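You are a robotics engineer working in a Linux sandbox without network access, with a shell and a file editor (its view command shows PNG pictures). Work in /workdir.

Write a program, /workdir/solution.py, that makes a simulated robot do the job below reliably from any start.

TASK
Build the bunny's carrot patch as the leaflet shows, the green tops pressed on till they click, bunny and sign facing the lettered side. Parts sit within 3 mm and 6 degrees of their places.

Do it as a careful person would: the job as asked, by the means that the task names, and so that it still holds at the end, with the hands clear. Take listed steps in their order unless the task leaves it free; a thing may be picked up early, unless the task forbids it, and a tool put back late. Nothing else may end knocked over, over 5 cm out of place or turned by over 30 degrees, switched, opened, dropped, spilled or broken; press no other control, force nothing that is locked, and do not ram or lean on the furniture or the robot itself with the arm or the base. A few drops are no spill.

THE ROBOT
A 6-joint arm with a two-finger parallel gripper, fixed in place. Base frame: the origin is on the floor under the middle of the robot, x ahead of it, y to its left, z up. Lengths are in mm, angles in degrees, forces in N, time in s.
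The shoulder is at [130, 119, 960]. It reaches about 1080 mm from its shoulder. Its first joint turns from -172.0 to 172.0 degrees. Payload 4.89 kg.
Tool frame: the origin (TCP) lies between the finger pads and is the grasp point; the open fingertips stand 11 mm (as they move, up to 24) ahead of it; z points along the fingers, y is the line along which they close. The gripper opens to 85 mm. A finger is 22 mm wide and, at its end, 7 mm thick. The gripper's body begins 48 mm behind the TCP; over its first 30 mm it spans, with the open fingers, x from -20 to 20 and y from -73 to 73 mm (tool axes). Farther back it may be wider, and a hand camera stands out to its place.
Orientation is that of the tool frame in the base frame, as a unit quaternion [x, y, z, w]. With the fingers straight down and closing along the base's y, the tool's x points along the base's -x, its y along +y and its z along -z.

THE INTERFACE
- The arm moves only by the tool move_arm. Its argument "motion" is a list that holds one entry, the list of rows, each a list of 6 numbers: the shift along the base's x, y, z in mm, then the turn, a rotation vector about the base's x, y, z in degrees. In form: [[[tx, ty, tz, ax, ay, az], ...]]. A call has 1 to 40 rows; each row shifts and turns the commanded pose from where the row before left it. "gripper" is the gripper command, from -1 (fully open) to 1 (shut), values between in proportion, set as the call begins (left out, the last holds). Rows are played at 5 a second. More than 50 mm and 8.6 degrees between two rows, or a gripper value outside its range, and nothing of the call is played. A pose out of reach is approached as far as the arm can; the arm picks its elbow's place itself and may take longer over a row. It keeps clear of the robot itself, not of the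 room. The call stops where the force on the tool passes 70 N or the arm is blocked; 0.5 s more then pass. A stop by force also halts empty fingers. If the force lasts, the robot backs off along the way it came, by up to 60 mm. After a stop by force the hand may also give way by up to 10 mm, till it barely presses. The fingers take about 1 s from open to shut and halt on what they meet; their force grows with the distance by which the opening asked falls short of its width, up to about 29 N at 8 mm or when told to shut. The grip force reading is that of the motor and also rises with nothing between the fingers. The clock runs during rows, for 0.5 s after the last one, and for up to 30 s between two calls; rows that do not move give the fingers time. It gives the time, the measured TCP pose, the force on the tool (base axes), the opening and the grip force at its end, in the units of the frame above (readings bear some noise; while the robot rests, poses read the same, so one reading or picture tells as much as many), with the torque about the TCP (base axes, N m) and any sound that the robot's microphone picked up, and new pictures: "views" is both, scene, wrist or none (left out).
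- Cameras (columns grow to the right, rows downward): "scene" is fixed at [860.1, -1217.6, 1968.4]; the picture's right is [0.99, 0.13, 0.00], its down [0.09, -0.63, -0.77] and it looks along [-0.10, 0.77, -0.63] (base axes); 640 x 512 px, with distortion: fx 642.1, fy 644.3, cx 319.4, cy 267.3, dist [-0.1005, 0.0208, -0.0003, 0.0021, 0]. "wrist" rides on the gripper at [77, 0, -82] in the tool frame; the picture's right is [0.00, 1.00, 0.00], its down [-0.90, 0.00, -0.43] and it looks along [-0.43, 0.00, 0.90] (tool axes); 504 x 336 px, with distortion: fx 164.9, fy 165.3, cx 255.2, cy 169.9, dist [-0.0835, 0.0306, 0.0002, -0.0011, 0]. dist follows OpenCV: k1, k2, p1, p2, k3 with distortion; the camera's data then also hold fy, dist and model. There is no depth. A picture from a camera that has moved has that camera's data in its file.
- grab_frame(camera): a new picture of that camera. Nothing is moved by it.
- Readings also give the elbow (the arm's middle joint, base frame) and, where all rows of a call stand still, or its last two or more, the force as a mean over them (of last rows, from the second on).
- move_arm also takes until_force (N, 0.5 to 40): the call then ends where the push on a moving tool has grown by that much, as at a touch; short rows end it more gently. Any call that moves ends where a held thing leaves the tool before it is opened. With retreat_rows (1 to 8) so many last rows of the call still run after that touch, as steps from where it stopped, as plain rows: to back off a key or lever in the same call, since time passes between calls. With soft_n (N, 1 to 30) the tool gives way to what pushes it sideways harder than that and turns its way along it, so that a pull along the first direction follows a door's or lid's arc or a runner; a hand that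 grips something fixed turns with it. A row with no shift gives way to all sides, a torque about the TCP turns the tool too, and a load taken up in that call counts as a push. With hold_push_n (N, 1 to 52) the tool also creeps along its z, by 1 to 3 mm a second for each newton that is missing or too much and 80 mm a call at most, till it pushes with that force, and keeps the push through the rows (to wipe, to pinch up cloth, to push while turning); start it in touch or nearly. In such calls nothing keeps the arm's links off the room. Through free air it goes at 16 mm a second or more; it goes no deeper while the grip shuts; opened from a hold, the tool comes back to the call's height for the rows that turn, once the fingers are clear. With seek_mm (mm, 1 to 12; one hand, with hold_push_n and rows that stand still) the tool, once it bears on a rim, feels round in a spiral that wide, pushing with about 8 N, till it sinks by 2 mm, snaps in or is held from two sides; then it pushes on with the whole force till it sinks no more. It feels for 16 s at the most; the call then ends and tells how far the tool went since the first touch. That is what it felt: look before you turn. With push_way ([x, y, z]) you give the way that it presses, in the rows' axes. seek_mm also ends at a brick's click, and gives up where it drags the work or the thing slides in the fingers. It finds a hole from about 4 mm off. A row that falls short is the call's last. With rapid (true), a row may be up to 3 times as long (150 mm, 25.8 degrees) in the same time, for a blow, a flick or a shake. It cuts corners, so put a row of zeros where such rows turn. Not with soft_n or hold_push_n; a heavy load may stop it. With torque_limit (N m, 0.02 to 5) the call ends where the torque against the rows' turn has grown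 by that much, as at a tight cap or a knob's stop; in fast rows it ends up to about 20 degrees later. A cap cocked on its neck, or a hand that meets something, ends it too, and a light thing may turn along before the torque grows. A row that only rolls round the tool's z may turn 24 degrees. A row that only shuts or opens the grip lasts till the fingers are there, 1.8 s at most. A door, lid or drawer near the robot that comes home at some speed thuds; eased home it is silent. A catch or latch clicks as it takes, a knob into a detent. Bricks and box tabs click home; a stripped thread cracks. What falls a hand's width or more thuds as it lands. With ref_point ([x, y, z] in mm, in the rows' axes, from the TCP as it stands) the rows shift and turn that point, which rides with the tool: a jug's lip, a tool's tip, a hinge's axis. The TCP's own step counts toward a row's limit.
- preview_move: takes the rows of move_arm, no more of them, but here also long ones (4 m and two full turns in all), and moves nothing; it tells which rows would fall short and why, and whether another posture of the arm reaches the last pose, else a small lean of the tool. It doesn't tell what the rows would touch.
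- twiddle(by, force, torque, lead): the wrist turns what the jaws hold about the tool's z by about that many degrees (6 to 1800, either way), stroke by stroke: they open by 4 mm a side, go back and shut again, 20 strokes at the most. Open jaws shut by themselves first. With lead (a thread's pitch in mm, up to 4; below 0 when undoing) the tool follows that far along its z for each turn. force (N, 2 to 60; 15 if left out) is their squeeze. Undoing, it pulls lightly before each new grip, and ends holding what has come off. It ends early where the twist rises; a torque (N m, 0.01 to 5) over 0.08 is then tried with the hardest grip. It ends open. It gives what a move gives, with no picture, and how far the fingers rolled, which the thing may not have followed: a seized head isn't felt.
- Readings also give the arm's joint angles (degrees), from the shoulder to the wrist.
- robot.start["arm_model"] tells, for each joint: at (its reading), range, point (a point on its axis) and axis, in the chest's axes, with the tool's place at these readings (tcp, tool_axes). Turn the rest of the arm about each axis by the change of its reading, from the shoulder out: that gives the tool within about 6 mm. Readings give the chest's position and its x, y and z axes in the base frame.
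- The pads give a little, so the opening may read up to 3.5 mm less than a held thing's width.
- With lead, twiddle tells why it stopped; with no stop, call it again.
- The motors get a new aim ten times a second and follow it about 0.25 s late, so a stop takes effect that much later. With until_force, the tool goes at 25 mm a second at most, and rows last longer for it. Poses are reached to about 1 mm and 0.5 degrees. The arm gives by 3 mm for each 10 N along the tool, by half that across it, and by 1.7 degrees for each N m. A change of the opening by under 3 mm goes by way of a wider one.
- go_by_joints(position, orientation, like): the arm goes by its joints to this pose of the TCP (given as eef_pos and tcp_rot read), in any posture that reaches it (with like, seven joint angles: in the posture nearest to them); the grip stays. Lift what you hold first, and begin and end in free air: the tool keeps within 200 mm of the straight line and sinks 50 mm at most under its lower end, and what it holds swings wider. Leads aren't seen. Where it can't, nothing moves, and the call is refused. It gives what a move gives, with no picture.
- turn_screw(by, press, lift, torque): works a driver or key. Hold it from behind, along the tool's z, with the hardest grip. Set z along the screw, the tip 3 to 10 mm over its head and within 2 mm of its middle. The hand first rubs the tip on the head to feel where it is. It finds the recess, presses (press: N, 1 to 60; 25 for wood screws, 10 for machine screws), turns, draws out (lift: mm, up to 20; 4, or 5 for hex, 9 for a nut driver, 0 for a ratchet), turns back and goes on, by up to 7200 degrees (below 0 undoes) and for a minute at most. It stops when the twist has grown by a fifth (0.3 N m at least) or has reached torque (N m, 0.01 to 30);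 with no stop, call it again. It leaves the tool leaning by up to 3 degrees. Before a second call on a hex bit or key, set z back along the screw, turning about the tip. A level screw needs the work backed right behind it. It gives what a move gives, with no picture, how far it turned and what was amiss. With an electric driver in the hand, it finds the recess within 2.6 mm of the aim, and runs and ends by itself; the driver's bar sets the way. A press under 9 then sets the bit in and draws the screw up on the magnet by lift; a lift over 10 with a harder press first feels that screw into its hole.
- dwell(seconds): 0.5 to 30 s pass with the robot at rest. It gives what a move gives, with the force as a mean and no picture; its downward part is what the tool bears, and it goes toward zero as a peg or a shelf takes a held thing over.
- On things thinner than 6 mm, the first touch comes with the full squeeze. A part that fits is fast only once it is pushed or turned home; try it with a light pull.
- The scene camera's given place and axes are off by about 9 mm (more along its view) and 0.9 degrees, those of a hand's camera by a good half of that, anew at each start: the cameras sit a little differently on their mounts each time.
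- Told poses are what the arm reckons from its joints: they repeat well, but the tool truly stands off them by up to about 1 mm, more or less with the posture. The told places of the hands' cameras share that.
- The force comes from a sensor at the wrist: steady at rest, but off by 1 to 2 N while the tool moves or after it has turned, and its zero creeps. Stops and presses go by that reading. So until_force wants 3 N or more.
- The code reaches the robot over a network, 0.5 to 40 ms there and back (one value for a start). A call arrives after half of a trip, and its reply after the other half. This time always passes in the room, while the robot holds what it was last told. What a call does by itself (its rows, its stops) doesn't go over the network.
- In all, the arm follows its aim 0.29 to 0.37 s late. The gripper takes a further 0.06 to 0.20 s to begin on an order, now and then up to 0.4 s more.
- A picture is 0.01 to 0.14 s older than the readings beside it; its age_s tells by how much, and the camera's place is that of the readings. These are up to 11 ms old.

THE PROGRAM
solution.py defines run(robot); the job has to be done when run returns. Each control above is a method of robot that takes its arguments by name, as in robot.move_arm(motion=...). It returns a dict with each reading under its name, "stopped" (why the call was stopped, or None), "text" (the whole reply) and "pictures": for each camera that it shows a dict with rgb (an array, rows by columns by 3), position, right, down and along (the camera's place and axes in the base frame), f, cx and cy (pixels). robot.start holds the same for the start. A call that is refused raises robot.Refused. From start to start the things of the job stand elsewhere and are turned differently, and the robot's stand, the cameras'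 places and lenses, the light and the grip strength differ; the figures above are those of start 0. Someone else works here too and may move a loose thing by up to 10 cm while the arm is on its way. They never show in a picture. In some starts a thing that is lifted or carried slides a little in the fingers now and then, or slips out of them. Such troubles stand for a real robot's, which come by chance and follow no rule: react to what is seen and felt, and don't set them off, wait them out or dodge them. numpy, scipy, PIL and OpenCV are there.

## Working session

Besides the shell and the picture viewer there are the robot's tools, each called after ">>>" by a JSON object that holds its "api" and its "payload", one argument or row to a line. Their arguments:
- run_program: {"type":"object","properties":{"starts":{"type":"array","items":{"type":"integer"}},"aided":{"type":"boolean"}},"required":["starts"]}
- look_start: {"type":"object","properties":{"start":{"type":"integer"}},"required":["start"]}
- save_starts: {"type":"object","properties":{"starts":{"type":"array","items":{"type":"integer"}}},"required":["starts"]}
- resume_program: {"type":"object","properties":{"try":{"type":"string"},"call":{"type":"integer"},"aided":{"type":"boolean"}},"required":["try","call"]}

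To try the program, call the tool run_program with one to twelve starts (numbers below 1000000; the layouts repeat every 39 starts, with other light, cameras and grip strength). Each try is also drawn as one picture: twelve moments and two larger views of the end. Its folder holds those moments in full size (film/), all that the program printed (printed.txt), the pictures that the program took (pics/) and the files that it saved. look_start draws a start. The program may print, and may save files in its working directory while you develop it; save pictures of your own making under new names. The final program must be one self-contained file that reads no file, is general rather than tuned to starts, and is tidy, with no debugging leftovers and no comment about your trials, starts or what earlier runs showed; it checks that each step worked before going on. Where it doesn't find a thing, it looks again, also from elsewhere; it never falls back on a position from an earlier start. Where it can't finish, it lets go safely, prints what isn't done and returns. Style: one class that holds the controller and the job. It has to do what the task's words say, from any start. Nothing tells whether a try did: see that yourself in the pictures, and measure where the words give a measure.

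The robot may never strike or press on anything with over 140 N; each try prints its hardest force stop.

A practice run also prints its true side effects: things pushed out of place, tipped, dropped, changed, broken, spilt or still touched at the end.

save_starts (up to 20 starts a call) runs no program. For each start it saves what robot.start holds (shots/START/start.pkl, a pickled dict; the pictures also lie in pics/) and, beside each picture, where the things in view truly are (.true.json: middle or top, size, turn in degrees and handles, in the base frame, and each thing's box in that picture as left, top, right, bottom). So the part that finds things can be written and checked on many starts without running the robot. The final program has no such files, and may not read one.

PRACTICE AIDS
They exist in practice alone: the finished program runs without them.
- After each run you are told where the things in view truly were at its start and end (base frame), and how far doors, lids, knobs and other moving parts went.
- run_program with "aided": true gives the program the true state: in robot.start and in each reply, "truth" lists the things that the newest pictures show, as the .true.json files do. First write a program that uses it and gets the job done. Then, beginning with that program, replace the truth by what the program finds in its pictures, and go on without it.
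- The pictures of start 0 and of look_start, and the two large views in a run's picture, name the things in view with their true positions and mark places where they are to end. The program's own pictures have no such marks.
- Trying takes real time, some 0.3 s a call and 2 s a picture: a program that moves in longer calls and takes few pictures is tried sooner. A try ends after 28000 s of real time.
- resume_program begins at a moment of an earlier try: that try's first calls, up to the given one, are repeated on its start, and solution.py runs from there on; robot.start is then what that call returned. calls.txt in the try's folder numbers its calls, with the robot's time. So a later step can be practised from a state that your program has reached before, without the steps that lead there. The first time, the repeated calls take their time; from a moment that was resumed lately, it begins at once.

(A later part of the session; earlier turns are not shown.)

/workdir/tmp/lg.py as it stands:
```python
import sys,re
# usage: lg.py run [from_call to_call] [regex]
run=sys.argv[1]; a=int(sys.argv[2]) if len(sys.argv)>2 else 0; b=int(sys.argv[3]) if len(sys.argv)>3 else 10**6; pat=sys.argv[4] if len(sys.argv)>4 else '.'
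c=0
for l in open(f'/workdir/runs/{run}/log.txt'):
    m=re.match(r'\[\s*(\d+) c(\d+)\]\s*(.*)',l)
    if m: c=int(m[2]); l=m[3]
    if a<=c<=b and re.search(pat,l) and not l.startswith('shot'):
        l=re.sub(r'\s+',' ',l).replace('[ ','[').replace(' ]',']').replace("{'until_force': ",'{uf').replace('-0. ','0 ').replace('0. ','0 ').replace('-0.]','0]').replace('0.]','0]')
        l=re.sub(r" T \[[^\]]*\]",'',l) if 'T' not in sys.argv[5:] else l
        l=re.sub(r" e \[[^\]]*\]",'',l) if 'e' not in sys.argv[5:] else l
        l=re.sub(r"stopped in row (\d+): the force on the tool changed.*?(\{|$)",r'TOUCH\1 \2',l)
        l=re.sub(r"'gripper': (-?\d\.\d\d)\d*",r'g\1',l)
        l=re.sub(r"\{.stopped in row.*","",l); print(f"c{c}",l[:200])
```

```bash
cd /workdir; python3 tmp/lg.py 012_start8 27 400 'install|held|TOUCH|stopped|sound|TROUBLE|DROP|^=|watch' | cut -c1-175 | head -40
```

```text
c27 = True
c27 = True
c27 = True
c27 = True
c27 > install long fence
c30 watch rack 0.80 109
c36 held long fence 15 d [-0.2 -0.1 0.1 -0.1 0.1 0] before vs truth [0.1 -0.6 -0.5] yaw -0.6 tilt 0.3/0 after vs truth [0.1 -0.4 -0.4] yaw -0.6 tilt 0.4/0
c36 watch bed 0.79 338
c36 watch carrot 0.77 80
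c36 watch carrot 0.50 29
c36 watch bunny 0.00 0
c38 held long fence 16 d [-0.4 -0.1 0.3 -0.1 0.2 0] before vs truth [-0.2 -0.3 -0.4] yaw -0.4 tilt 0.3/0 after vs truth [-0.2 0 -0.1] yaw -0.4 tilt 0.5/0
c41 held long fence 17 MOVED d [-2.6 -0.1 -3.7 -0.2 3.3 -0.1] before vs truth [0 0.6 0.1] yaw -0.4 tilt 0.2/0 after vs truth [0.3 1.7 -3.7] yaw -0.5 tilt 3.1/0
c41 = 44.44409104664112
c43 held long fence 18 MOVED d [1.7 0 4.1 0.1 -2.9 0] before vs truth [0.1 1.7 -3.6] yaw -0.5 tilt 3.1/0 after vs truth [-0.1 1.2 0.5] yaw -0.4 tilt 0.3/0
c46 held long fence 19 MOVED d [-1.9 -0.1 -4. -0.1 2.9 -0.1] before vs truth [0.1 0.7 0] yaw -0.4 tilt 0.4/1 after vs truth [0.3 1.3 -4.1] yaw -0.5 tilt 3.0/1
c46 = 45.119887976524524
c48 held long fence 20 MOVED d [1. 0.1 4.3 0.1 -2.5 0.1] before vs truth [0.2 1.2 -3.5] yaw -0.5 tilt 3.0/1 after vs truth [0.1 1.1 0.8] yaw -0.4 tilt 0.7/1
c50 move t88 8 {uf4} -> [710.2, -342.6, 868.7] err [-0.3 -0.1 4.5 0.1 -0.1 0] F [-0.5, 0.3, -0.5] w 6.0 36.7 TOUCH6 
c50 = 53.45866748778917
c52 held long fence 21 d [0.4 0 -0.2 -0.1 -0.2 0] before vs truth [0.2 1.4 0.5] yaw -0.4 tilt 0.1/1 after vs truth [0.1 1.1 0.3] yaw -0.4 tilt 0.1/1
c54 move t93 8 {uf4} -> [709.1, -342.5, 868.4] err [1. -0.2 3.9 -0.6 0 0] F [0.2, 0.0, -0.2] w 6.0 36.3 TOUCH8 
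c54 = 52.86257770256202
c56 held long fence 22 MOVED d [-0.9 0.1 -4.1 0 1.4 -0.1] before vs truth [0.5 1.6 0.4] yaw 0.5 tilt 0.6/3 after vs truth [0.6 1.8 -3.8] yaw 0.4 tilt 0.8/3
c59 held long fence 23 d [0 0 0 0 0 0] before vs truth [-0.5 1.7 -4.2] yaw -0.6 tilt 0.4/4 after vs truth [-0.5 1.7 -4.2] yaw -0.6 tilt 0.4/4
c60 move t99 22 {uf4} -> [710.1, -341.1, 864.1] err [0.8 -0.1 56.1 -0.4 0 0] F [-0.6, 0.0, 0.1] w 6.0 36.2 TOUCH3 
c60 = 44.11257681347877
c62 held long fence 24 d [0 0 0 0 0 0] before vs truth [0.1 0.6 -3.4] yaw -0.6 tilt 0.4/4 after vs truth [0.1 0.7 -3.5] yaw -0.6 tilt 0.3/4
c65 held long fence 25 d [0 0 0 0 0 0] before vs truth [0.1 1.4 -4.2] yaw -0.6 tilt 0.3/4 after vs truth [0.1 1.4 -4.2] yaw -0.6 tilt 0.3/4
c66 move t105 22 {uf4} -> [709.8, -343.4, 865.0] err [0.3 0 56.9 -0.2 -0.1 0.1] F [0.5, 0.0, -0.9] w 6.0 37.3 TOUCH3 
c66 = 44.921396578658346
c67 ! TROUBLE the long fence does not go into its place
```

```bash
cd /workdir; python3 tmp/lg.py 012_start19 27 400 'install|held|stopped|sound|TROUBLE|DROP|^=' | sed 's/ after.*//; s/vs truth//; s/yaw [-0-9.]* //' | cut -c1-130
```

```text
c27 = True
c27 = True
c27 = True
c27 = True
c27 > install long fence
c35 DROP long fence [435.0, -80.1, 948.1] stopped in row 10: the held thing left the tool; the commanded pose is now the measured 
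c35 ! TROUBLE the long fence is not where it was
c51 ! TROUBLE the long fence is not to be found
c51 > install short fence
c60 held short fence 25 d [-0.1 -0.1 0.1 0 0.1 0] before  [-0.4 -0.1 0.7] tilt 0.2/0
c62 held short fence 26 d [0.3 -0.1 0 0 -0.4 0] before  [-0.3 -0.3 0.1] tilt 0.2/0
c65 held short fence 27 d [0 -0.1 -0.1 -0.1 -0.1 0] before  [-0.4 0.1 0.4] tilt 0.2/0
c66 move t139 22 {uf4} -> [493.4, -439.0, 817.8] err [-0.5 0 11.7 0.3 0.2 0.2] F [0.5, 0.8, 0.6] w 5.9 33.2 TOUCH17 
c66 = -0.2837997318986254
c69 = True
c69 > install short fence
c78 held short fence 31 d [0 -0.1 0.2 0 0 0] before  [0.5 0.2 -0.7] tilt 0.2/0
c80 held short fence 32 d [0.1 -0.1 0.1 -0.1 -0.1 0] before  [0.5 0.5 0] tilt 0.3/0
c83 held short fence 33 d [0.2 0 0.2 0 -0.1 0] before  [0.2 -0.1 -0.2] tilt 0.3/0
c84 move t170 22 {uf4} -> [546.4, -246.1, 817.1] err [-0.3 0 11.8 0.4 0.1 -0.2] F [0.3, -0.4, 0.9] w 5.9 33.3 TOUCH17 
c84 = -0.18192403414866476
c87 = True
c87 > install sign
c89 = 0.8003882009737034
c98 held sign 38 d [0 0 -0.1 0 0.2 -0.1] before  [0.5 1. -0.5] tilt 0.1/0
c100 held sign 39 d [0.1 0 0 0 0 0] before  [-0.2 1. 0.1] tilt 0.2/0
c102 move t201 21 {uf4} -> [475.1, -373.6, 873.5] err [0.1 0.4 11.5 -0.1 0.1 -0.2] F [0.2, -0.6, -0.2] w 8.0 33.8 TOUCH16 
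c102 = -0.5185598010423291
c105 = True
c105 > install bunny
c107 = 0.8007296587529776
c116 held bunny 44 d [-0.9 0.1 0.2 0 0.3 0] before  [0.3 0 0.5] tilt 0.0/0
c118 held bunny 45 d [-0.1 0.1 -0.1 0 -0.1 0] before  [0.1 -0.7 0.2] tilt 0.3/0
c120 move t233 21 {uf4} -> [497.7, -292.2, 847.9] err [0.2 -0.3 12.1 0 -0.1 0] F [0.6, -0.7, 0.2] w 14.3 33.8 TOUCH15 
c120 = 0.14033560966663572
c123 = True
c123 > install carrot
c132 held carrot 49 d [0.7 0.1 -0.1 0.1 -0.5 0] before  [-0.5 0 0.2] tilt 0.3/0
c134 held carrot 50 d [0.2 0.1 0 0 0.1 0] before  [-0.4 -0.6 0.3] tilt 0.1/0
c136 = -11.394558070569701
c139 = True
c139 > install carrot
c148 held carrot 54 MOVED d [6.2 0.3 3.5 0.1 -5.5 0] before  [0.8 -2. -1.4] tilt 0.3/5
c150 held carrot 55 MOVED d [-4.1 -0.1 -2.3 0 4.7 0] before  [2.9 -0.2 1.1] tilt 0.2/9
c152 move t303 21 {uf4} -> [537.6, -344.7, 834.3] err [0 0.1 32.4 -0.1 -0.1 -0.2] F [0.3, -0.2, 0.8] w 25.9 33.5 TOUCH6 
c152 = 20.363111478919677
c154 held carrot 56 d [-0.1 0 -0.1 0 0.1 0] before  [3. -1. -1.] tilt 0.2/5
c156 move t307 21 {uf4} -> [537.5, -344.1, 834.4] err [0 0.6 32.4 -0.1 -0.1 -0.1] F [0.0, -0.3, 0.4] w 25.9 33.4 TOUCH6 
c156 = 20.38497373060045
c158 held carrot 57 d [0.4 0 0 0 -0.5 0] before  [3.1 -0.6 -1.1] tilt 0.1/5
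c160 move t312 21 {uf4} -> [538.0, -344.3, 834.2] err [-0.7 0.3 32. 0 0.2 0] F [0.0, 0.2, 0.2] w 25.9 33.7 TOUCH6 
c160 = 19.98811828742032
c162 held carrot 58 MOVED d [2. -0.1 -0.3 0 -1.8 0] before  [3. -0.8 -1.6] tilt 0.2/6
c164 move t316 21 {uf4} -> [536.5, -345.1, 834.2] err [-0.1 -0.4 31.8 0 -0.1 -0.2] F [0.1, 0.2, 0.2] w 25.9 34.0 TOUCH7 
c164 = 19.778001106867464
c166 held carrot 59 MOVED d [4.1 -0.1 -0.8 0 -3.5 0] before  [3.3 0.1 -2.] tilt 0.1/6
c168 move t321 21 {uf4} -> [537.3, -343.6, 834.0] err [-0.1 -0.1 30.9 0.1 0.1 -0.1] F [0.5, 0.1, 0.4] w 25.9 34.1 TOUCH7 
c168 = 18.91312129050175
c170 held carrot 60 MOVED d [-3.4 -0.3 -1.3 -0.1 3.6 0] before  [4.3 -0.1 -2.8] tilt 0.3/9
c172 move t326 21 {uf4} -> [536.0, -345.5, 834.2] err [-0.6 0.2 29.4 0.1 0.2 0] F [-0.1, -0.4, 0.3] w 25.9 33.9 TOUCH8 
c172 = 17.421222883347923
c173 ! TROUBLE the carrot does not go into its place
```

```bash
cd /workdir && ls -la . src tmp tmp/tails && wc -l src/*.py
```

```text
.:
total 124
drwxr-xr-x  9 agent agent  4096 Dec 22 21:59 .
drwxr-xr-x 22 root  root   4096 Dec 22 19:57 ..
drwxr-xr-x  2 agent agent  4096 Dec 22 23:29 __pycache__
drwxr-xr-x  2 agent agent  4096 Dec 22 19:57 pics
drwxr-xr-x 27 agent agent  4096 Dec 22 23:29 runs
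drwxr-xr-x 41 agent agent  4096 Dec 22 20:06 shots
-rw-r--r--  1 agent agent 84429 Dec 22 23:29 solution.py
drwxr-xr-x  2 agent agent  4096 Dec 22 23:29 src
drwxr-xr-x  3 agent agent  4096 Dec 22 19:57 start0
drwxr-xr-x  3 agent agent  4096 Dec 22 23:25 tmp

src:
total 108
drwxr-xr-x 2 agent agent  4096 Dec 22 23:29 .
drwxr-xr-x 9 agent agent  4096 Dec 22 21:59 ..
-rw-r--r-- 1 agent agent  3302 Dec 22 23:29 00_head.py
-rw-r--r-- 1 agent agent   776 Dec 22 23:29 05_init.py
-rw-r--r-- 1 agent agent  5720 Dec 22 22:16 10_geom.py
-rw-r--r-- 1 agent agent  8949 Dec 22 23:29 20_shapes.py
-rw-r--r-- 1 agent agent 12977 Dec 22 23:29 30_fit.py
-rw-r--r-- 1 agent agent  6484 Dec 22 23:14 35_search.py
-rw-r--r-- 1 agent agent 11852 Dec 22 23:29 40_arm.py
-rw-r--r-- 1 agent agent 10314 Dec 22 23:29 50_survey.py
-rw-r--r-- 1 agent agent  6073 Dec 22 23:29 60_plan.py
-rw-r--r-- 1 agent agent  6383 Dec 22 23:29 70_track.py
-rw-r--r-- 1 agent agent  6655 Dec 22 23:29 80_job.py

tmp:
total 22444
drwxr-xr-x 3 agent agent    4096 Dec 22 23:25 .
drwxr-xr-x 9 agent agent    4096 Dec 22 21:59 ..
-rw-r--r-- 1 agent agent 3150083 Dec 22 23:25 a.png
-rw-r--r-- 1 agent agent 2712289 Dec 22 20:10 b.png
-rw-r--r-- 1 agent agent    2097 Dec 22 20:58 base.py
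-rw-r--r-- 1 agent agent   70675 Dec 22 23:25 built.py
-rw-r--r-- 1 agent agent     176 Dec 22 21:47 cal6.npy
-rw-r--r-- 1 agent agent    2763 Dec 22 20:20 cam.py
-rw-r--r-- 1 agent agent    2871 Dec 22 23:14 dev.py
-rw-r--r-- 1 agent agent    1171 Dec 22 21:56 lay.py
-rw-r--r-- 1 agent agent     969 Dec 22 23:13 lg.py
-rw-r--r-- 1 agent agent     225 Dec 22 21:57 m.py
-rw-r--r-- 1 agent agent 5496929 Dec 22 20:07 m0.png
-rw-r--r-- 1 agent agent 5661738 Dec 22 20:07 m1.png
-rw-r--r-- 1 agent agent 5704563 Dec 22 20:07 m2.png
-rwxr-xr-x 1 agent agent     335 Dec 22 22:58 mk.sh
-rw-r--r-- 1 agent agent     330 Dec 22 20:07 mont.py
-rw-r--r-- 1 agent agent     256 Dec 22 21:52 mount18.npy
-rw-r--r-- 1 agent agent     256 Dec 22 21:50 mount2.npy
-rw-r--r-- 1 agent agent     256 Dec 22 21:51 mount5.npy
-rw-r--r-- 1 agent agent     569 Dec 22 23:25 ov.py
-rw-r--r-- 1 agent agent     814 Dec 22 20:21 t1.py
-rw-r--r-- 1 agent agent     886 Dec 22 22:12 t10.py
-rw-r--r-- 1 agent agent    1736 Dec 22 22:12 t11.py
-rw-r--r-- 1 agent agent     977 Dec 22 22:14 t12.py
-rw-r--r-- 1 agent agent    1012 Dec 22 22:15 t13.py
-rw-r--r-- 1 agent agent     822 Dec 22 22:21 t14.py
-rw-r--r-- 1 agent agent    1489 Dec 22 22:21 t15.py
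-rw-r--r-- 1 agent agent     437 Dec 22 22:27 t16.py
-rw-r--r-- 1 agent agent     774 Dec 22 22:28 t17.py
-rw-r--r-- 1 agent agent    1057 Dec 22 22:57 t18.py
-rw-r--r-- 1 agent agent     886 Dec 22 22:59 t19.py
-rw-r--r-- 1 agent agent    1041 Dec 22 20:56 t2.py
-rw-r--r-- 1 agent agent     603 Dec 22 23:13 t20.py
-rw-r--r-- 1 agent agent     895 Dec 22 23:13 t21.py
-rw-r--r-- 1 agent agent     285 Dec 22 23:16 t22.py
-rw-r--r-- 1 agent agent     670 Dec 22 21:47 t3.py
-rw-r--r-- 1 agent agent    1059 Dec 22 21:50 t4.py
-rw-r--r-- 1 agent agent     691 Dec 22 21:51 t5.py
-rw-r--r-- 1 agent agent    3115 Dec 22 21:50 t6.py
-rw-r--r-- 1 agent agent     983 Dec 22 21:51 t7.py
-rw-r--r-- 1 agent agent    5372 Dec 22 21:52 t8.py
-rw-r--r-- 1 agent agent     333 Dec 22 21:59 t9.py
drwxr-xr-x 2 agent agent    4096 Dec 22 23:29 tails
-rw-r--r-- 1 agent agent     385 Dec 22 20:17 truth.py
-rw-r--r-- 1 agent agent    1425 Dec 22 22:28 world.py

tmp/tails:
total 32
drwxr-xr-x 2 agent agent 4096 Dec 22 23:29 .
drwxr-xr-x 3 agent agent 4096 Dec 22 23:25 ..
-rw-r--r-- 1 agent agent  662 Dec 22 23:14 arm.py
-rw-r--r-- 1 agent agent 4386 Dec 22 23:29 dbg.py
-rw-r--r-- 1 agent agent  161 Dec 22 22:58 full.py
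-rw-r--r-- 1 agent agent  558 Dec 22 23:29 stats.py
-rw-r--r-- 1 agent agent 3416 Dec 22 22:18 survey.py
   76 src/00_head.py
   18 src/05_init.py
  126 src/10_geom.py
  124 src/20_shapes.py
  228 src/30_fit.py
  105 src/35_search.py
  222 src/40_arm.py
  180 src/50_survey.py
  104 src/60_plan.py
  123 src/70_track.py
  145 src/80_job.py
 1451 total
```

```bash
cd /workdir && cat src/00_head.py src/05_init.py src/10_geom.py src/20_shapes.py
```

```text
"""Builds the bunny's carrot patch in the order of the leaflet.

Lengths are in mm and angles in degrees. Each part has its origin in the middle of its foot, z up,
x along its width and its front towards -y. Poses are 4 x 4 matrices.
"""
import itertools

import cv2
import numpy as np
from scipy.optimize import least_squares
from scipy.spatial import ConvexHull
from scipy.spatial.transform import Rotation

TABLE = 740.0
BED_TOP, POST_TOP, RACK_TOP, TRAY_TOP, HOLDER_FLOOR = 30.0, 86.0, 20.0, 24.0, 6.0
CARROT_HOLES = ((-50.0, -24.0), (0.0, -24.0), (50.0, -24.0))
SIGN_HOLE, BUNNY_HOLE = (-42.0, 26.0), (42.0, 26.0)
RACK_SLOTS = ((-75.0, 'short fence'), (-25.0, 'short fence'), (25.0, 'long fence'), (75.0, 'long fence'))
TRAY_PEGS = ((-62.0, -70.0), (0.0, -70.0), (62.0, -70.0))
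TRAY_SIGN = (-45.0, 70.0)
LEAFLET_FACE = np.array([[1, 0, 0, 0], [0, 0.892, 0.452, -96.5], [0, -0.452, 0.892, 0], [0, 0, 0, 1]])
HOLE_DEPTH, CARROT_SHOULDER, PEG_LENGTH = 22.0, 73.0, 9.0
LIGHT, DARK, PLAIN = (1, 1, 1), (-1, -1, -1), (0, 0, 0)

# The least turn about its upright after which a part looks the same.
SYMMETRY = {'long fence': 180, 'short fence': 180, 'sign': 360, 'bunny': 360, 'carrot': 15, 'top': 72}

# Where the pads may take an upright part: x, z, the hand's yaws, the width there, and how much to shun it.
HOLDS = {'long fence': [(0, 35, (0, 180), 6.0, 0)] + [(x, 48, (0, 180), 6.0, 5 + abs(x) / 5) for x in (-25, 25, -69, 69)],
         'short fence': [(x, 35, (0, 180), 6.0, 0) for x in (-9.1, 9.1)],
         'sign': [(0, 114, (0, 180), 8.0, 0)],
         'bunny': [(0, 88, (0, 180), 14.4, 0), (0, 85, (90, 270), 33.6, 6)],
         'carrot': [(0, 56, range(0, 360, 15), 26.4, 0)],
         'top': [(0, 21, range(18, 360, 36), 20.4, 0)]}
LEANS = (0, -8, 8, -16, 16, -24, 24, -32, 32, -40, 40, -48, 48)
OFFSETS = ((0, 0), (0, 0), (1, 0), (-1, 0), (0, 1), (0, -1))
PAD_AHEAD, TAKING_PLAY, LEAVING_PLAY, LEAST_GAP = 12.0, 15.0, 8.0, 2.0

# Log of red and of blue over green, against the table's: middle and spread; then the range of log brightness.
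COLOURS = {'table': (0.0, 0.0, 0.045, 0.045, -1.3, 0.6), 'walnut': (0.31, -0.05, 0.08, 0.08, -1.4, -0.35),
           'pine': (0.26, -0.15, 0.05, 0.06, -0.6, 0.6), 'beige': (0.19, -0.055, 0.045, 0.05, -1.1, 0.4),
           'white': (0.11, 0.075, 0.05, 0.05, -0.9, 0.9), 'orange': (0.75, -0.75, 0.22, 0.35, -1.6, 0.4),
           'yellow': (0.25, -0.95, 0.12, 0.3, -1.2, 0.5), 'leaf': (-0.32, -0.62, 0.2, 0.28, -1.8, 0.0)}

SHOULDER = np.array([60.0, 0.0, 960.0])
UPPER_ARM, FOREARM, OFFSET, WRIST, HAND, LINK_RADIUS = 425.0, 392.25, 134.0, 100.0, 242.0, 52.0
SPARE_REACH, ROLL_LIMIT = 5.0, 168.0
ROW_SHIFT, ROW_TURN = 42.0, 8.0
DEAD_BAND = np.array([0.7, 0.7, 0.7, 0.32, 0.32, 0.32])
MOUNT_SPREAD = np.array([6.0, 6.0, 6.0, 0.5, 0.5, 0.5])
ABOVE_PARTS, DRAW_BACK = 160.0, 42.0
DOWN = np.diag([-1.0, 1.0, -1.0, 1.0])


class Record:
    """A bundle of named values."""

    def __init__(self, **values):
        self.__dict__.update(values)


class Trouble(Exception):
    """A step did not work."""


class Missing(Trouble):
    """A thing is not where it was."""

    def __init__(self, thing):
        super().__init__(f'the {thing.kind} is not where it was')
        self.thing = thing


class CarrotPatch:
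    """The controller and the job."""

    def __init__(self, robot):
        self.robot = robot
        self.reply = robot.start
        self.random = np.random.default_rng(0)
        self.finger_cache = {}
        self.shapes = self.build_shapes()
        self.things = []
        self.held = None
        self.table = TABLE
        self.green = None
        self.bed = self.leaflet = self.rack = self.tray = None
        self.overview, self.excused = [], []
        self.command = self.tool()
        data, eye = robot.start['pictures']['wrist'], np.eye(4)
        eye[:3, :3] = Rotation.from_matrix(np.array([data['right'], data['down'], data['along']]).T).as_matrix()
        eye[:3, 3] = data['position']
        self.told_mount = np.linalg.inv(self.command) @ eye
        self.mount = self.told_mount.copy()
    # ------------------------------------------------------------------ poses and solids

    @staticmethod
    def pose(x=0.0, y=0.0, z=0.0, yaw=0.0):
        c, s = np.cos(np.radians(yaw)), np.sin(np.radians(yaw))
        return np.array([[c, -s, 0, x], [s, c, 0, y], [0, 0, 1, z], [0, 0, 0, 1.0]])

    @staticmethod
    def twist(shift=(0, 0, 0), turn=(0, 0, 0)):
        T = np.eye(4)
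        T[:3, :3] = Rotation.from_rotvec(np.array(turn, float), degrees=True).as_matrix()
        T[:3, 3] = shift
        return T

    @staticmethod
    def untwist(T):
        return np.r_[T[:3, 3], Rotation.from_matrix(T[:3, :3]).as_rotvec(degrees=True)]

    @staticmethod
    def apply(T, points):
        return np.asarray(points, float) @ T[:3, :3].T + T[:3, 3]

    @staticmethod
    def yaw_of(T):
        return float(np.degrees(np.arctan2(T[1, 0], T[0, 0])))

    @staticmethod
    def tilt_of(T):
        return float(np.degrees(np.arccos(min(1.0, abs(T[2, 2]))))) if T[2, 2] > 0 else 90.0

    @staticmethod
    def wrap(angle):
        return (angle + 180.0) % 360.0 - 180.0

    def box(self, x0, x1, y0, y1, z0, z1):
        return self.grid((x0, x1), (y0, y1), (z0, z1))

    @staticmethod
    def grid(xs, ys, zs):
        return np.array([[x, y, z] for x in xs for y in ys for z in zs], float)

    @staticmethod
    def slab(outline, thickness):
        return np.array([[x, y, z] for x, z in outline for y in (-thickness / 2, thickness / 2)], float)

    @staticmethod
    def oval(x, z, rx, rz, lean=0.0, count=24):
        a, b = np.linspace(0, 2 * np.pi, count, endpoint=False), np.radians(lean)
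        u, v = rx * np.cos(a), rz * np.sin(a)
        return np.c_[x + u * np.cos(b) + v * np.sin(b), z - u * np.sin(b) + v * np.cos(b)]

    @staticmethod
    def lathe(profile, count=32):
        turns = np.linspace(0, 2 * np.pi, count, endpoint=False)
        return np.array([[r * np.cos(a), r * np.sin(a), z] for r, z in profile for a in turns])

    @staticmethod
    def solid(points):
        """A convex body: its corners, bounding planes and bounding sphere."""
        hull = ConvexHull(points)
        corners = hull.points[hull.vertices]
        middle = (corners.min(0) + corners.max(0)) / 2
        outline = hull.points
        if len(corners) <= 16:
            outline = np.vstack([corners + part * (corner - corners) for corner in corners for part in (0, 0.25, 0.5)])
        return Record(hull=hull, corners=corners, outline=outline, planes=np.unique(hull.equations.round(6), axis=0),
                      middle=middle, radius=np.linalg.norm(corners - middle, axis=1).max())

    def shape(self, bodies, marks=(), step=2.5, tint=PLAIN):
        """A union of convex bodies, with points along its edges and along flat marks on it.

        An edge row holds point, tangent, the normals of its two faces, and the colour direction in
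        which the inner side differs from the outer one. A mark is (closed outline, normal, tint).
        """
        solids = [self.solid(points) for points in bodies]
        rows = []

        def along(a, b, first, second, colour, is_mark):
            length = np.linalg.norm(b - a)
            count = max(1, int(round(length / step)))
            for part in (np.arange(count) + 0.5) / count:
                rows.append(np.r_[a + part * (b - a), (b - a) / length, first, second, colour,
                                  length / count / step, is_mark])

        for body in solids:
            hull = body.hull
            for face, corners in enumerate(hull.simplices):
                for k, other in enumerate(hull.neighbors[face]):
                    first, second = hull.equations[face, :3], hull.equations[other, :3]
                    if other > face and first @ second < 0.99999:
                        along(*hull.points[np.delete(corners, k)], first, second, tint, 0)
        edges = np.array(rows)
        first, second = edges[:, 6:9], edges[:, 9:12]
        buried = np.zeros(len(edges), bool)
        for a, b in ((first, second), (second, first)):
            probe = edges[:, :3] + 0.2 * a - 0.05 * b
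            for body in solids:
                buried |= (probe @ body.planes[:, :3].T + body.planes[:, 3]).max(1) < 0
        rows = list(edges[~buried])
        for outline, normal, colour in marks:
            outline, normal = np.array(outline, float), np.array(normal, float)
            for a, b in zip(outline, np.roll(outline, -1, 0)):
                out = np.cross(b - a, normal)
                out *= np.sign(out @ (a - outline.mean(0))) / np.linalg.norm(out)
                along(a, b, normal, out, colour, 1)
        corners = np.vstack([body.corners for body in solids])
        return Record(solids=solids, edges=np.array(rows), low=corners.min(0), high=corners.max(0))

    def hidden(self, eye, points, solids):
        """Which of the points are screened from the eye by these solids (all in one frame)."""
        rays = points - eye
        lengths = np.linalg.norm(rays, axis=1)
        rays = rays / lengths[:, None]
        result = np.zeros(len(points), bool)
        for body in solids:
            to = body.middle - eye
            near = np.flatnonzero(~result & (to @ to - np.clip(rays @ to, 0, None) ** 2 < body.radius ** 2))
            if len(near):
                rate = rays[near] @ body.planes[:, :3].T
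                gap = -(body.planes[:, :3] @ eye + body.planes[:, 3] + 0.03)
                reach = gap / np.where(np.abs(rate) < 1e-9, 1e-9, rate)
                enter = np.where(rate < -1e-9, reach, 0.0).max(1)
                leave = np.minimum(np.where(rate > -1e-9, reach, 1e9).min(1), lengths[near] - 0.05)
                result[near] = enter < leave
        return result

    # ------------------------------------------------------------------ the kit and the hand

    def build_shapes(self):
        def ring(x, y, z, radius):
            return [(u, v, z) for u, v in self.oval(x, y, radius, radius, count=20)], (0, 0, 1), DARK

        def frame(x, y, z, length, width):
            corners = ((-1, -1), (1, -1), (1, 1), (-1, 1))
            return [(x + a * length / 2, y + b * width / 2, z) for a, b in corners], (0, 0, 1), DARK

        bodies = [self.box(-113, 113, -79, 79, 0, BED_TOP)]
        for a in (-1, 1):
            for b in (-1, 1):
                for x0, x1, y0, y1 in ((96.1, 109.8, 62.1, 75.8), (90.1, 96.1, 69.8, 75.8),
                                       (103.8, 109.8, 56.1, 62.1), (90.1, 96.1, 56.1, 62.1)):
                    bodies.append(self.box(a * x0, a * x1, b * y0, b * y1, BED_TOP, POST_TOP))
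        marks = [ring(x, y, BED_TOP, 9.4) for x, y in CARROT_HOLES]
        marks += [frame(*SIGN_HOLE, BED_TOP, 15.6, 9.6), frame(*BUNNY_HOLE, BED_TOP, 29.6, 15.6)]
        shapes = {'bed': self.shape(bodies, marks)}
        shapes['rack'] = self.shape([self.box(-107.5, 107.5, -95, 95, 0, RACK_TOP)], step=4)
        marks = [ring(x, 0, TRAY_TOP, 9.4) for x, _ in TRAY_PEGS] + [frame(45, 70, TRAY_TOP, 29.6, 15.6)]
        shapes['tray'] = self.shape([self.box(-95, 95, -105, 105, 0, TRAY_TOP)], marks, 3)
        for kind, length, count in (('long fence', 190, 10), ('short fence', 122, 7)):
            bodies = [self.box(6 - length / 2, length / 2 - 6, -1.9, 1.9, z, z + 8) for z in (9.1, 29.5)]
            for x in np.linspace(-0.5, 0.5, count) * (length - 12.9):
                picket = ((-6.45, 0), (6.45, 0), (6.45, 45.4), (0, 52.2), (-6.45, 45.4))
                bodies.append(self.slab([(x + u, z) for u, z in picket], 5.7))
            shapes[kind] = self.shape(bodies, step=2)
        shapes['sign'] = self.shape([self.box(-7, 7, -4, 4, 0, 101), self.box(-29, 29, -4, 4, 100, 130)], step=2)
        bodies = [self.box(-13.8, 13.8, -7, 7, 0, 40), self.slab(self.oval(0, 50, 22.5, 25.6), 14),
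                  self.slab(self.oval(0, 84.3, 16.8, 15.2), 14)]
        bodies += [self.slab(self.oval(9.5 * side, 112.2, 5.9, 19.1, 10.2 * side), 13) for side in (-1, 1)]
        shapes['bunny'] = self.shape(bodies, step=2)
        bodies = [self.lathe(((7.9, 0), (8.6, 22))),
                  self.lathe(((8.6, 22), (10.2, 32), (11.6, 42), (12.6, 52), (13.2, 61), (13, 67), (9.2, 73))),
                  self.lathe(((3, 72), (3, 79.5), (1.7, 82)), 16)]
        shapes['carrot'] = self.shape(bodies, step=1.5, tint=(1, 0, -1))
        leaf = self.lathe(((2.6, 0), (3.3, 11), (3.0, 22), (0.6, 31.5)), 10)
        bodies = [self.apply(self.pose(yaw=yaw) @ self.twist((1.9, 0, 17), (0, 17.6, 0)), leaf)
                  for yaw in range(0, 360, 72)]
        shapes['top'] = self.shape([self.lathe(((7.5, 0), (7.5, 19.7)))] + bodies, step=1.5, tint=(-0.5, 1, -0.7))
        plan = self.apply(LEAFLET_FACE, ((53, 0, 15), (149, 0, 15), (149, 0, 85), (53, 0, 85)))
        shapes['leaflet'] = self.shape([self.apply(LEAFLET_FACE, self.box(-210, 210, 0.1, 1, 0, 297))],
                                       [(plan, -LEAFLET_FACE[:3, 1], DARK)], 6)
        self.add_blocks(shapes)
        self.add_probes(shapes)
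        return shapes

    def add_blocks(self, shapes):
        """Rough bodies to keep clear of: frame, half sizes and the radius of the upright edges."""
        def block(half_x, half_y, low, high, x=0.0, y=0.0, corner=0.0, frame=np.eye(4)):
            return frame @ self.pose(x, y, (low + high) / 2), np.array([half_x, half_y, (high - low) / 2]), corner

        for shape in shapes.values():
            shape.blocks = [block(shape.high[0], shape.high[1], 0, shape.high[2])]
        shapes['bed'].blocks = [block(113, 79, 0, BED_TOP)] + [block(10, 10, 0, POST_TOP, x, y)
                                                               for x in (-100, 100) for y in (-66, 66)]
        shapes['sign'].blocks = [block(7, 4, 0, 100), block(29, 4, 100, 130)]
        shapes['bunny'].blocks = [block(22.5, 7, 0, 72), block(17, 7, 72, 131)]
        shapes['carrot'].blocks = [block(0, 0, 0, 73, corner=13.3), block(0, 0, 73, 82, corner=3)]
        shapes['top'].blocks = [block(0, 0, 0, 47, corner=11.5)]
        shapes['leaflet'].blocks = [block(212, 20, 0, 299, y=19, frame=LEAFLET_FACE), block(212, 97, 0, 12),
                                    block(212, 35, 0, 267, y=65), block(1500, 200, 0, 1500, y=300)]

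    def add_probes(self, shapes):
        """Points that show a colour (weight above 0) or lie beside it (below 0), for the coarse search."""
        def border(half_x, half_y, z):
            parts = (-0.85, -0.3, 0.3, 0.85)
            return np.vstack([self.grid(np.multiply(parts, half_x), (-half_y, half_y), (z,)),
                              self.grid((-half_x, half_x), np.multiply(parts, half_y), (z,))])

        for kind, colour in (('bed', 'walnut'), ('rack', 'pine'), ('tray', 'pine')):
            x, y, z = np.minimum(shapes[kind].high, (200, 200, BED_TOP))
            shapes[kind].probes = [(colour, 1.0, np.vstack([[(0, 0, z)], border(x - 9, y - 9, z)])),
                                   (colour, -0.5, border(x + 12, y + 12, z)), ('table', 0.5, border(x + 14, y + 14, 0))]
        shapes['bed'].probes.append(('white', 0.3, self.grid((-103, 103), (-69, 69), (POST_TOP - 8,))))
        for kind in ('long fence', 'short fence'):
            x = shapes[kind].high[0]
            shapes[kind].probes = [('white', 1.0, self.grid(np.array([0, -0.9, -0.45, 0.45, 0.9]) * x, (0,), (33, 13))),
                                   ('white', -0.5, np.vstack([self.grid((-x - 14, x + 14), (0,), (33, 13)),
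                                                              self.grid((-0.6 * x, 0.6 * x), (0,), (-12, 64))]))]
        shapes['sign'].probes = [('yellow', 1.0, self.grid((0, -22, 22), (0,), (108, 122))),
                                 ('pine', 0.4, self.grid((0,), (0,), (25, 50, 75))),
                                 ('yellow', -0.5, self.grid((-38, 0, 38), (0,), (90, 140)))]
        inner = [(0, 0, 50), (0, 0, 8), (0, 0, 25), (-15, 0, 50), (15, 0, 50), (0, 0, 70), (-9, 0, 85), (9, 0, 85),
                 (-10, 0, 114), (10, 0, 114)]
        outer = np.vstack([self.grid((-32, 32), (0,), (20, 55, 100)), self.grid((0,), (-20, 20), (20, 55, 100))])
        shapes['bunny'].probes = [('beige', 1.0, np.array(inner, float)), ('beige', -0.4, outer)]
        shapes['carrot'].probes = [('orange', 1.0, self.grid((0,), (0,), (50, 8, 22, 36, 66))),
                                   ('orange', -0.4, self.lathe(((22, 25), (26, 60)), 6))]
        for kind in ('bunny', 'carrot'):
            shapes[kind].probes.append(('table', 0.5, self.lathe(((30, 0), (55, 0)), 6)))
        shapes['top'].probes = [('leaf', 1.0, self.grid((0,), (0,), (18, 5, 28))),
                                ('leaf', -0.4, self.lathe(((20, 15),), 6))]
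        paper = np.vstack([self.grid((-180, -25, 25, 180), (0,), (25, 65)), self.grid((-185, -85, 15, 120), (0,), (105, 245))])
        drawings = np.vstack([self.grid((-152, -51, 51, 152), (0,), (132, 213)),
                              self.grid((-120, -85, 75, 125), (0,), (45,))])
        ground = np.vstack([self.grid((-195, -100, 0, 100, 195), (-112,), (0,)), self.grid((-228, 228), (-85,), (0,))])
        plan = self.grid((101, 72, 130), (0,), (45, 32))
        shapes['leaflet'].probes = [(colour, share, self.apply(LEAFLET_FACE, points)) for colour, share, points in
                                    (('walnut', 0.7, plan), ('white', 1.0, paper), ('white', -1.0, drawings))]
        shapes['leaflet'].probes.append(('table', 0.7, ground))

    @staticmethod
    def finger_tip(width):
        """How far the fingertips stand ahead of the TCP at this opening."""
        return 24 - 57 + np.sqrt(57 ** 2 - (width / 2 - 5.5) ** 2)

    def finger_solids(self, width):
        """The fingers, their links and the palm as the hand camera sees them, in the tool frame."""
        width = round(width)
        if width not in self.finger_cache:
            y, tip = width / 2, self.finger_tip(width)
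            parts = ((11.5, ((y, tip), (y + 8, tip), (y + 15, tip - 12), (y + 15, tip - 38), (y, tip - 38))),
                     (19.5, ((y + 1, tip - 43), (y + 8, tip - 37), (y + 16, tip - 43), (22, -85), (6, -85))),
                     (14, ((y + 8, tip - 40), (y + 24, tip - 48), (y + 31, tip - 55), (73, -85), (60, -100),
                           (20, -85))))
            bodies = [self.box(-19, 19, -20, 20, -80, -49), self.lathe([(38, -72 - 4 * k) for k in range(16)], 24)]
            for side in (-1, 1):
                for half, outline in parts:
                    bodies.append([(x, side * u, z) for u, z in outline for x in (-half, half)])
            self.finger_cache[width] = [self.solid(np.array(body, float)) for body in bodies]
        return self.finger_cache[width]
```

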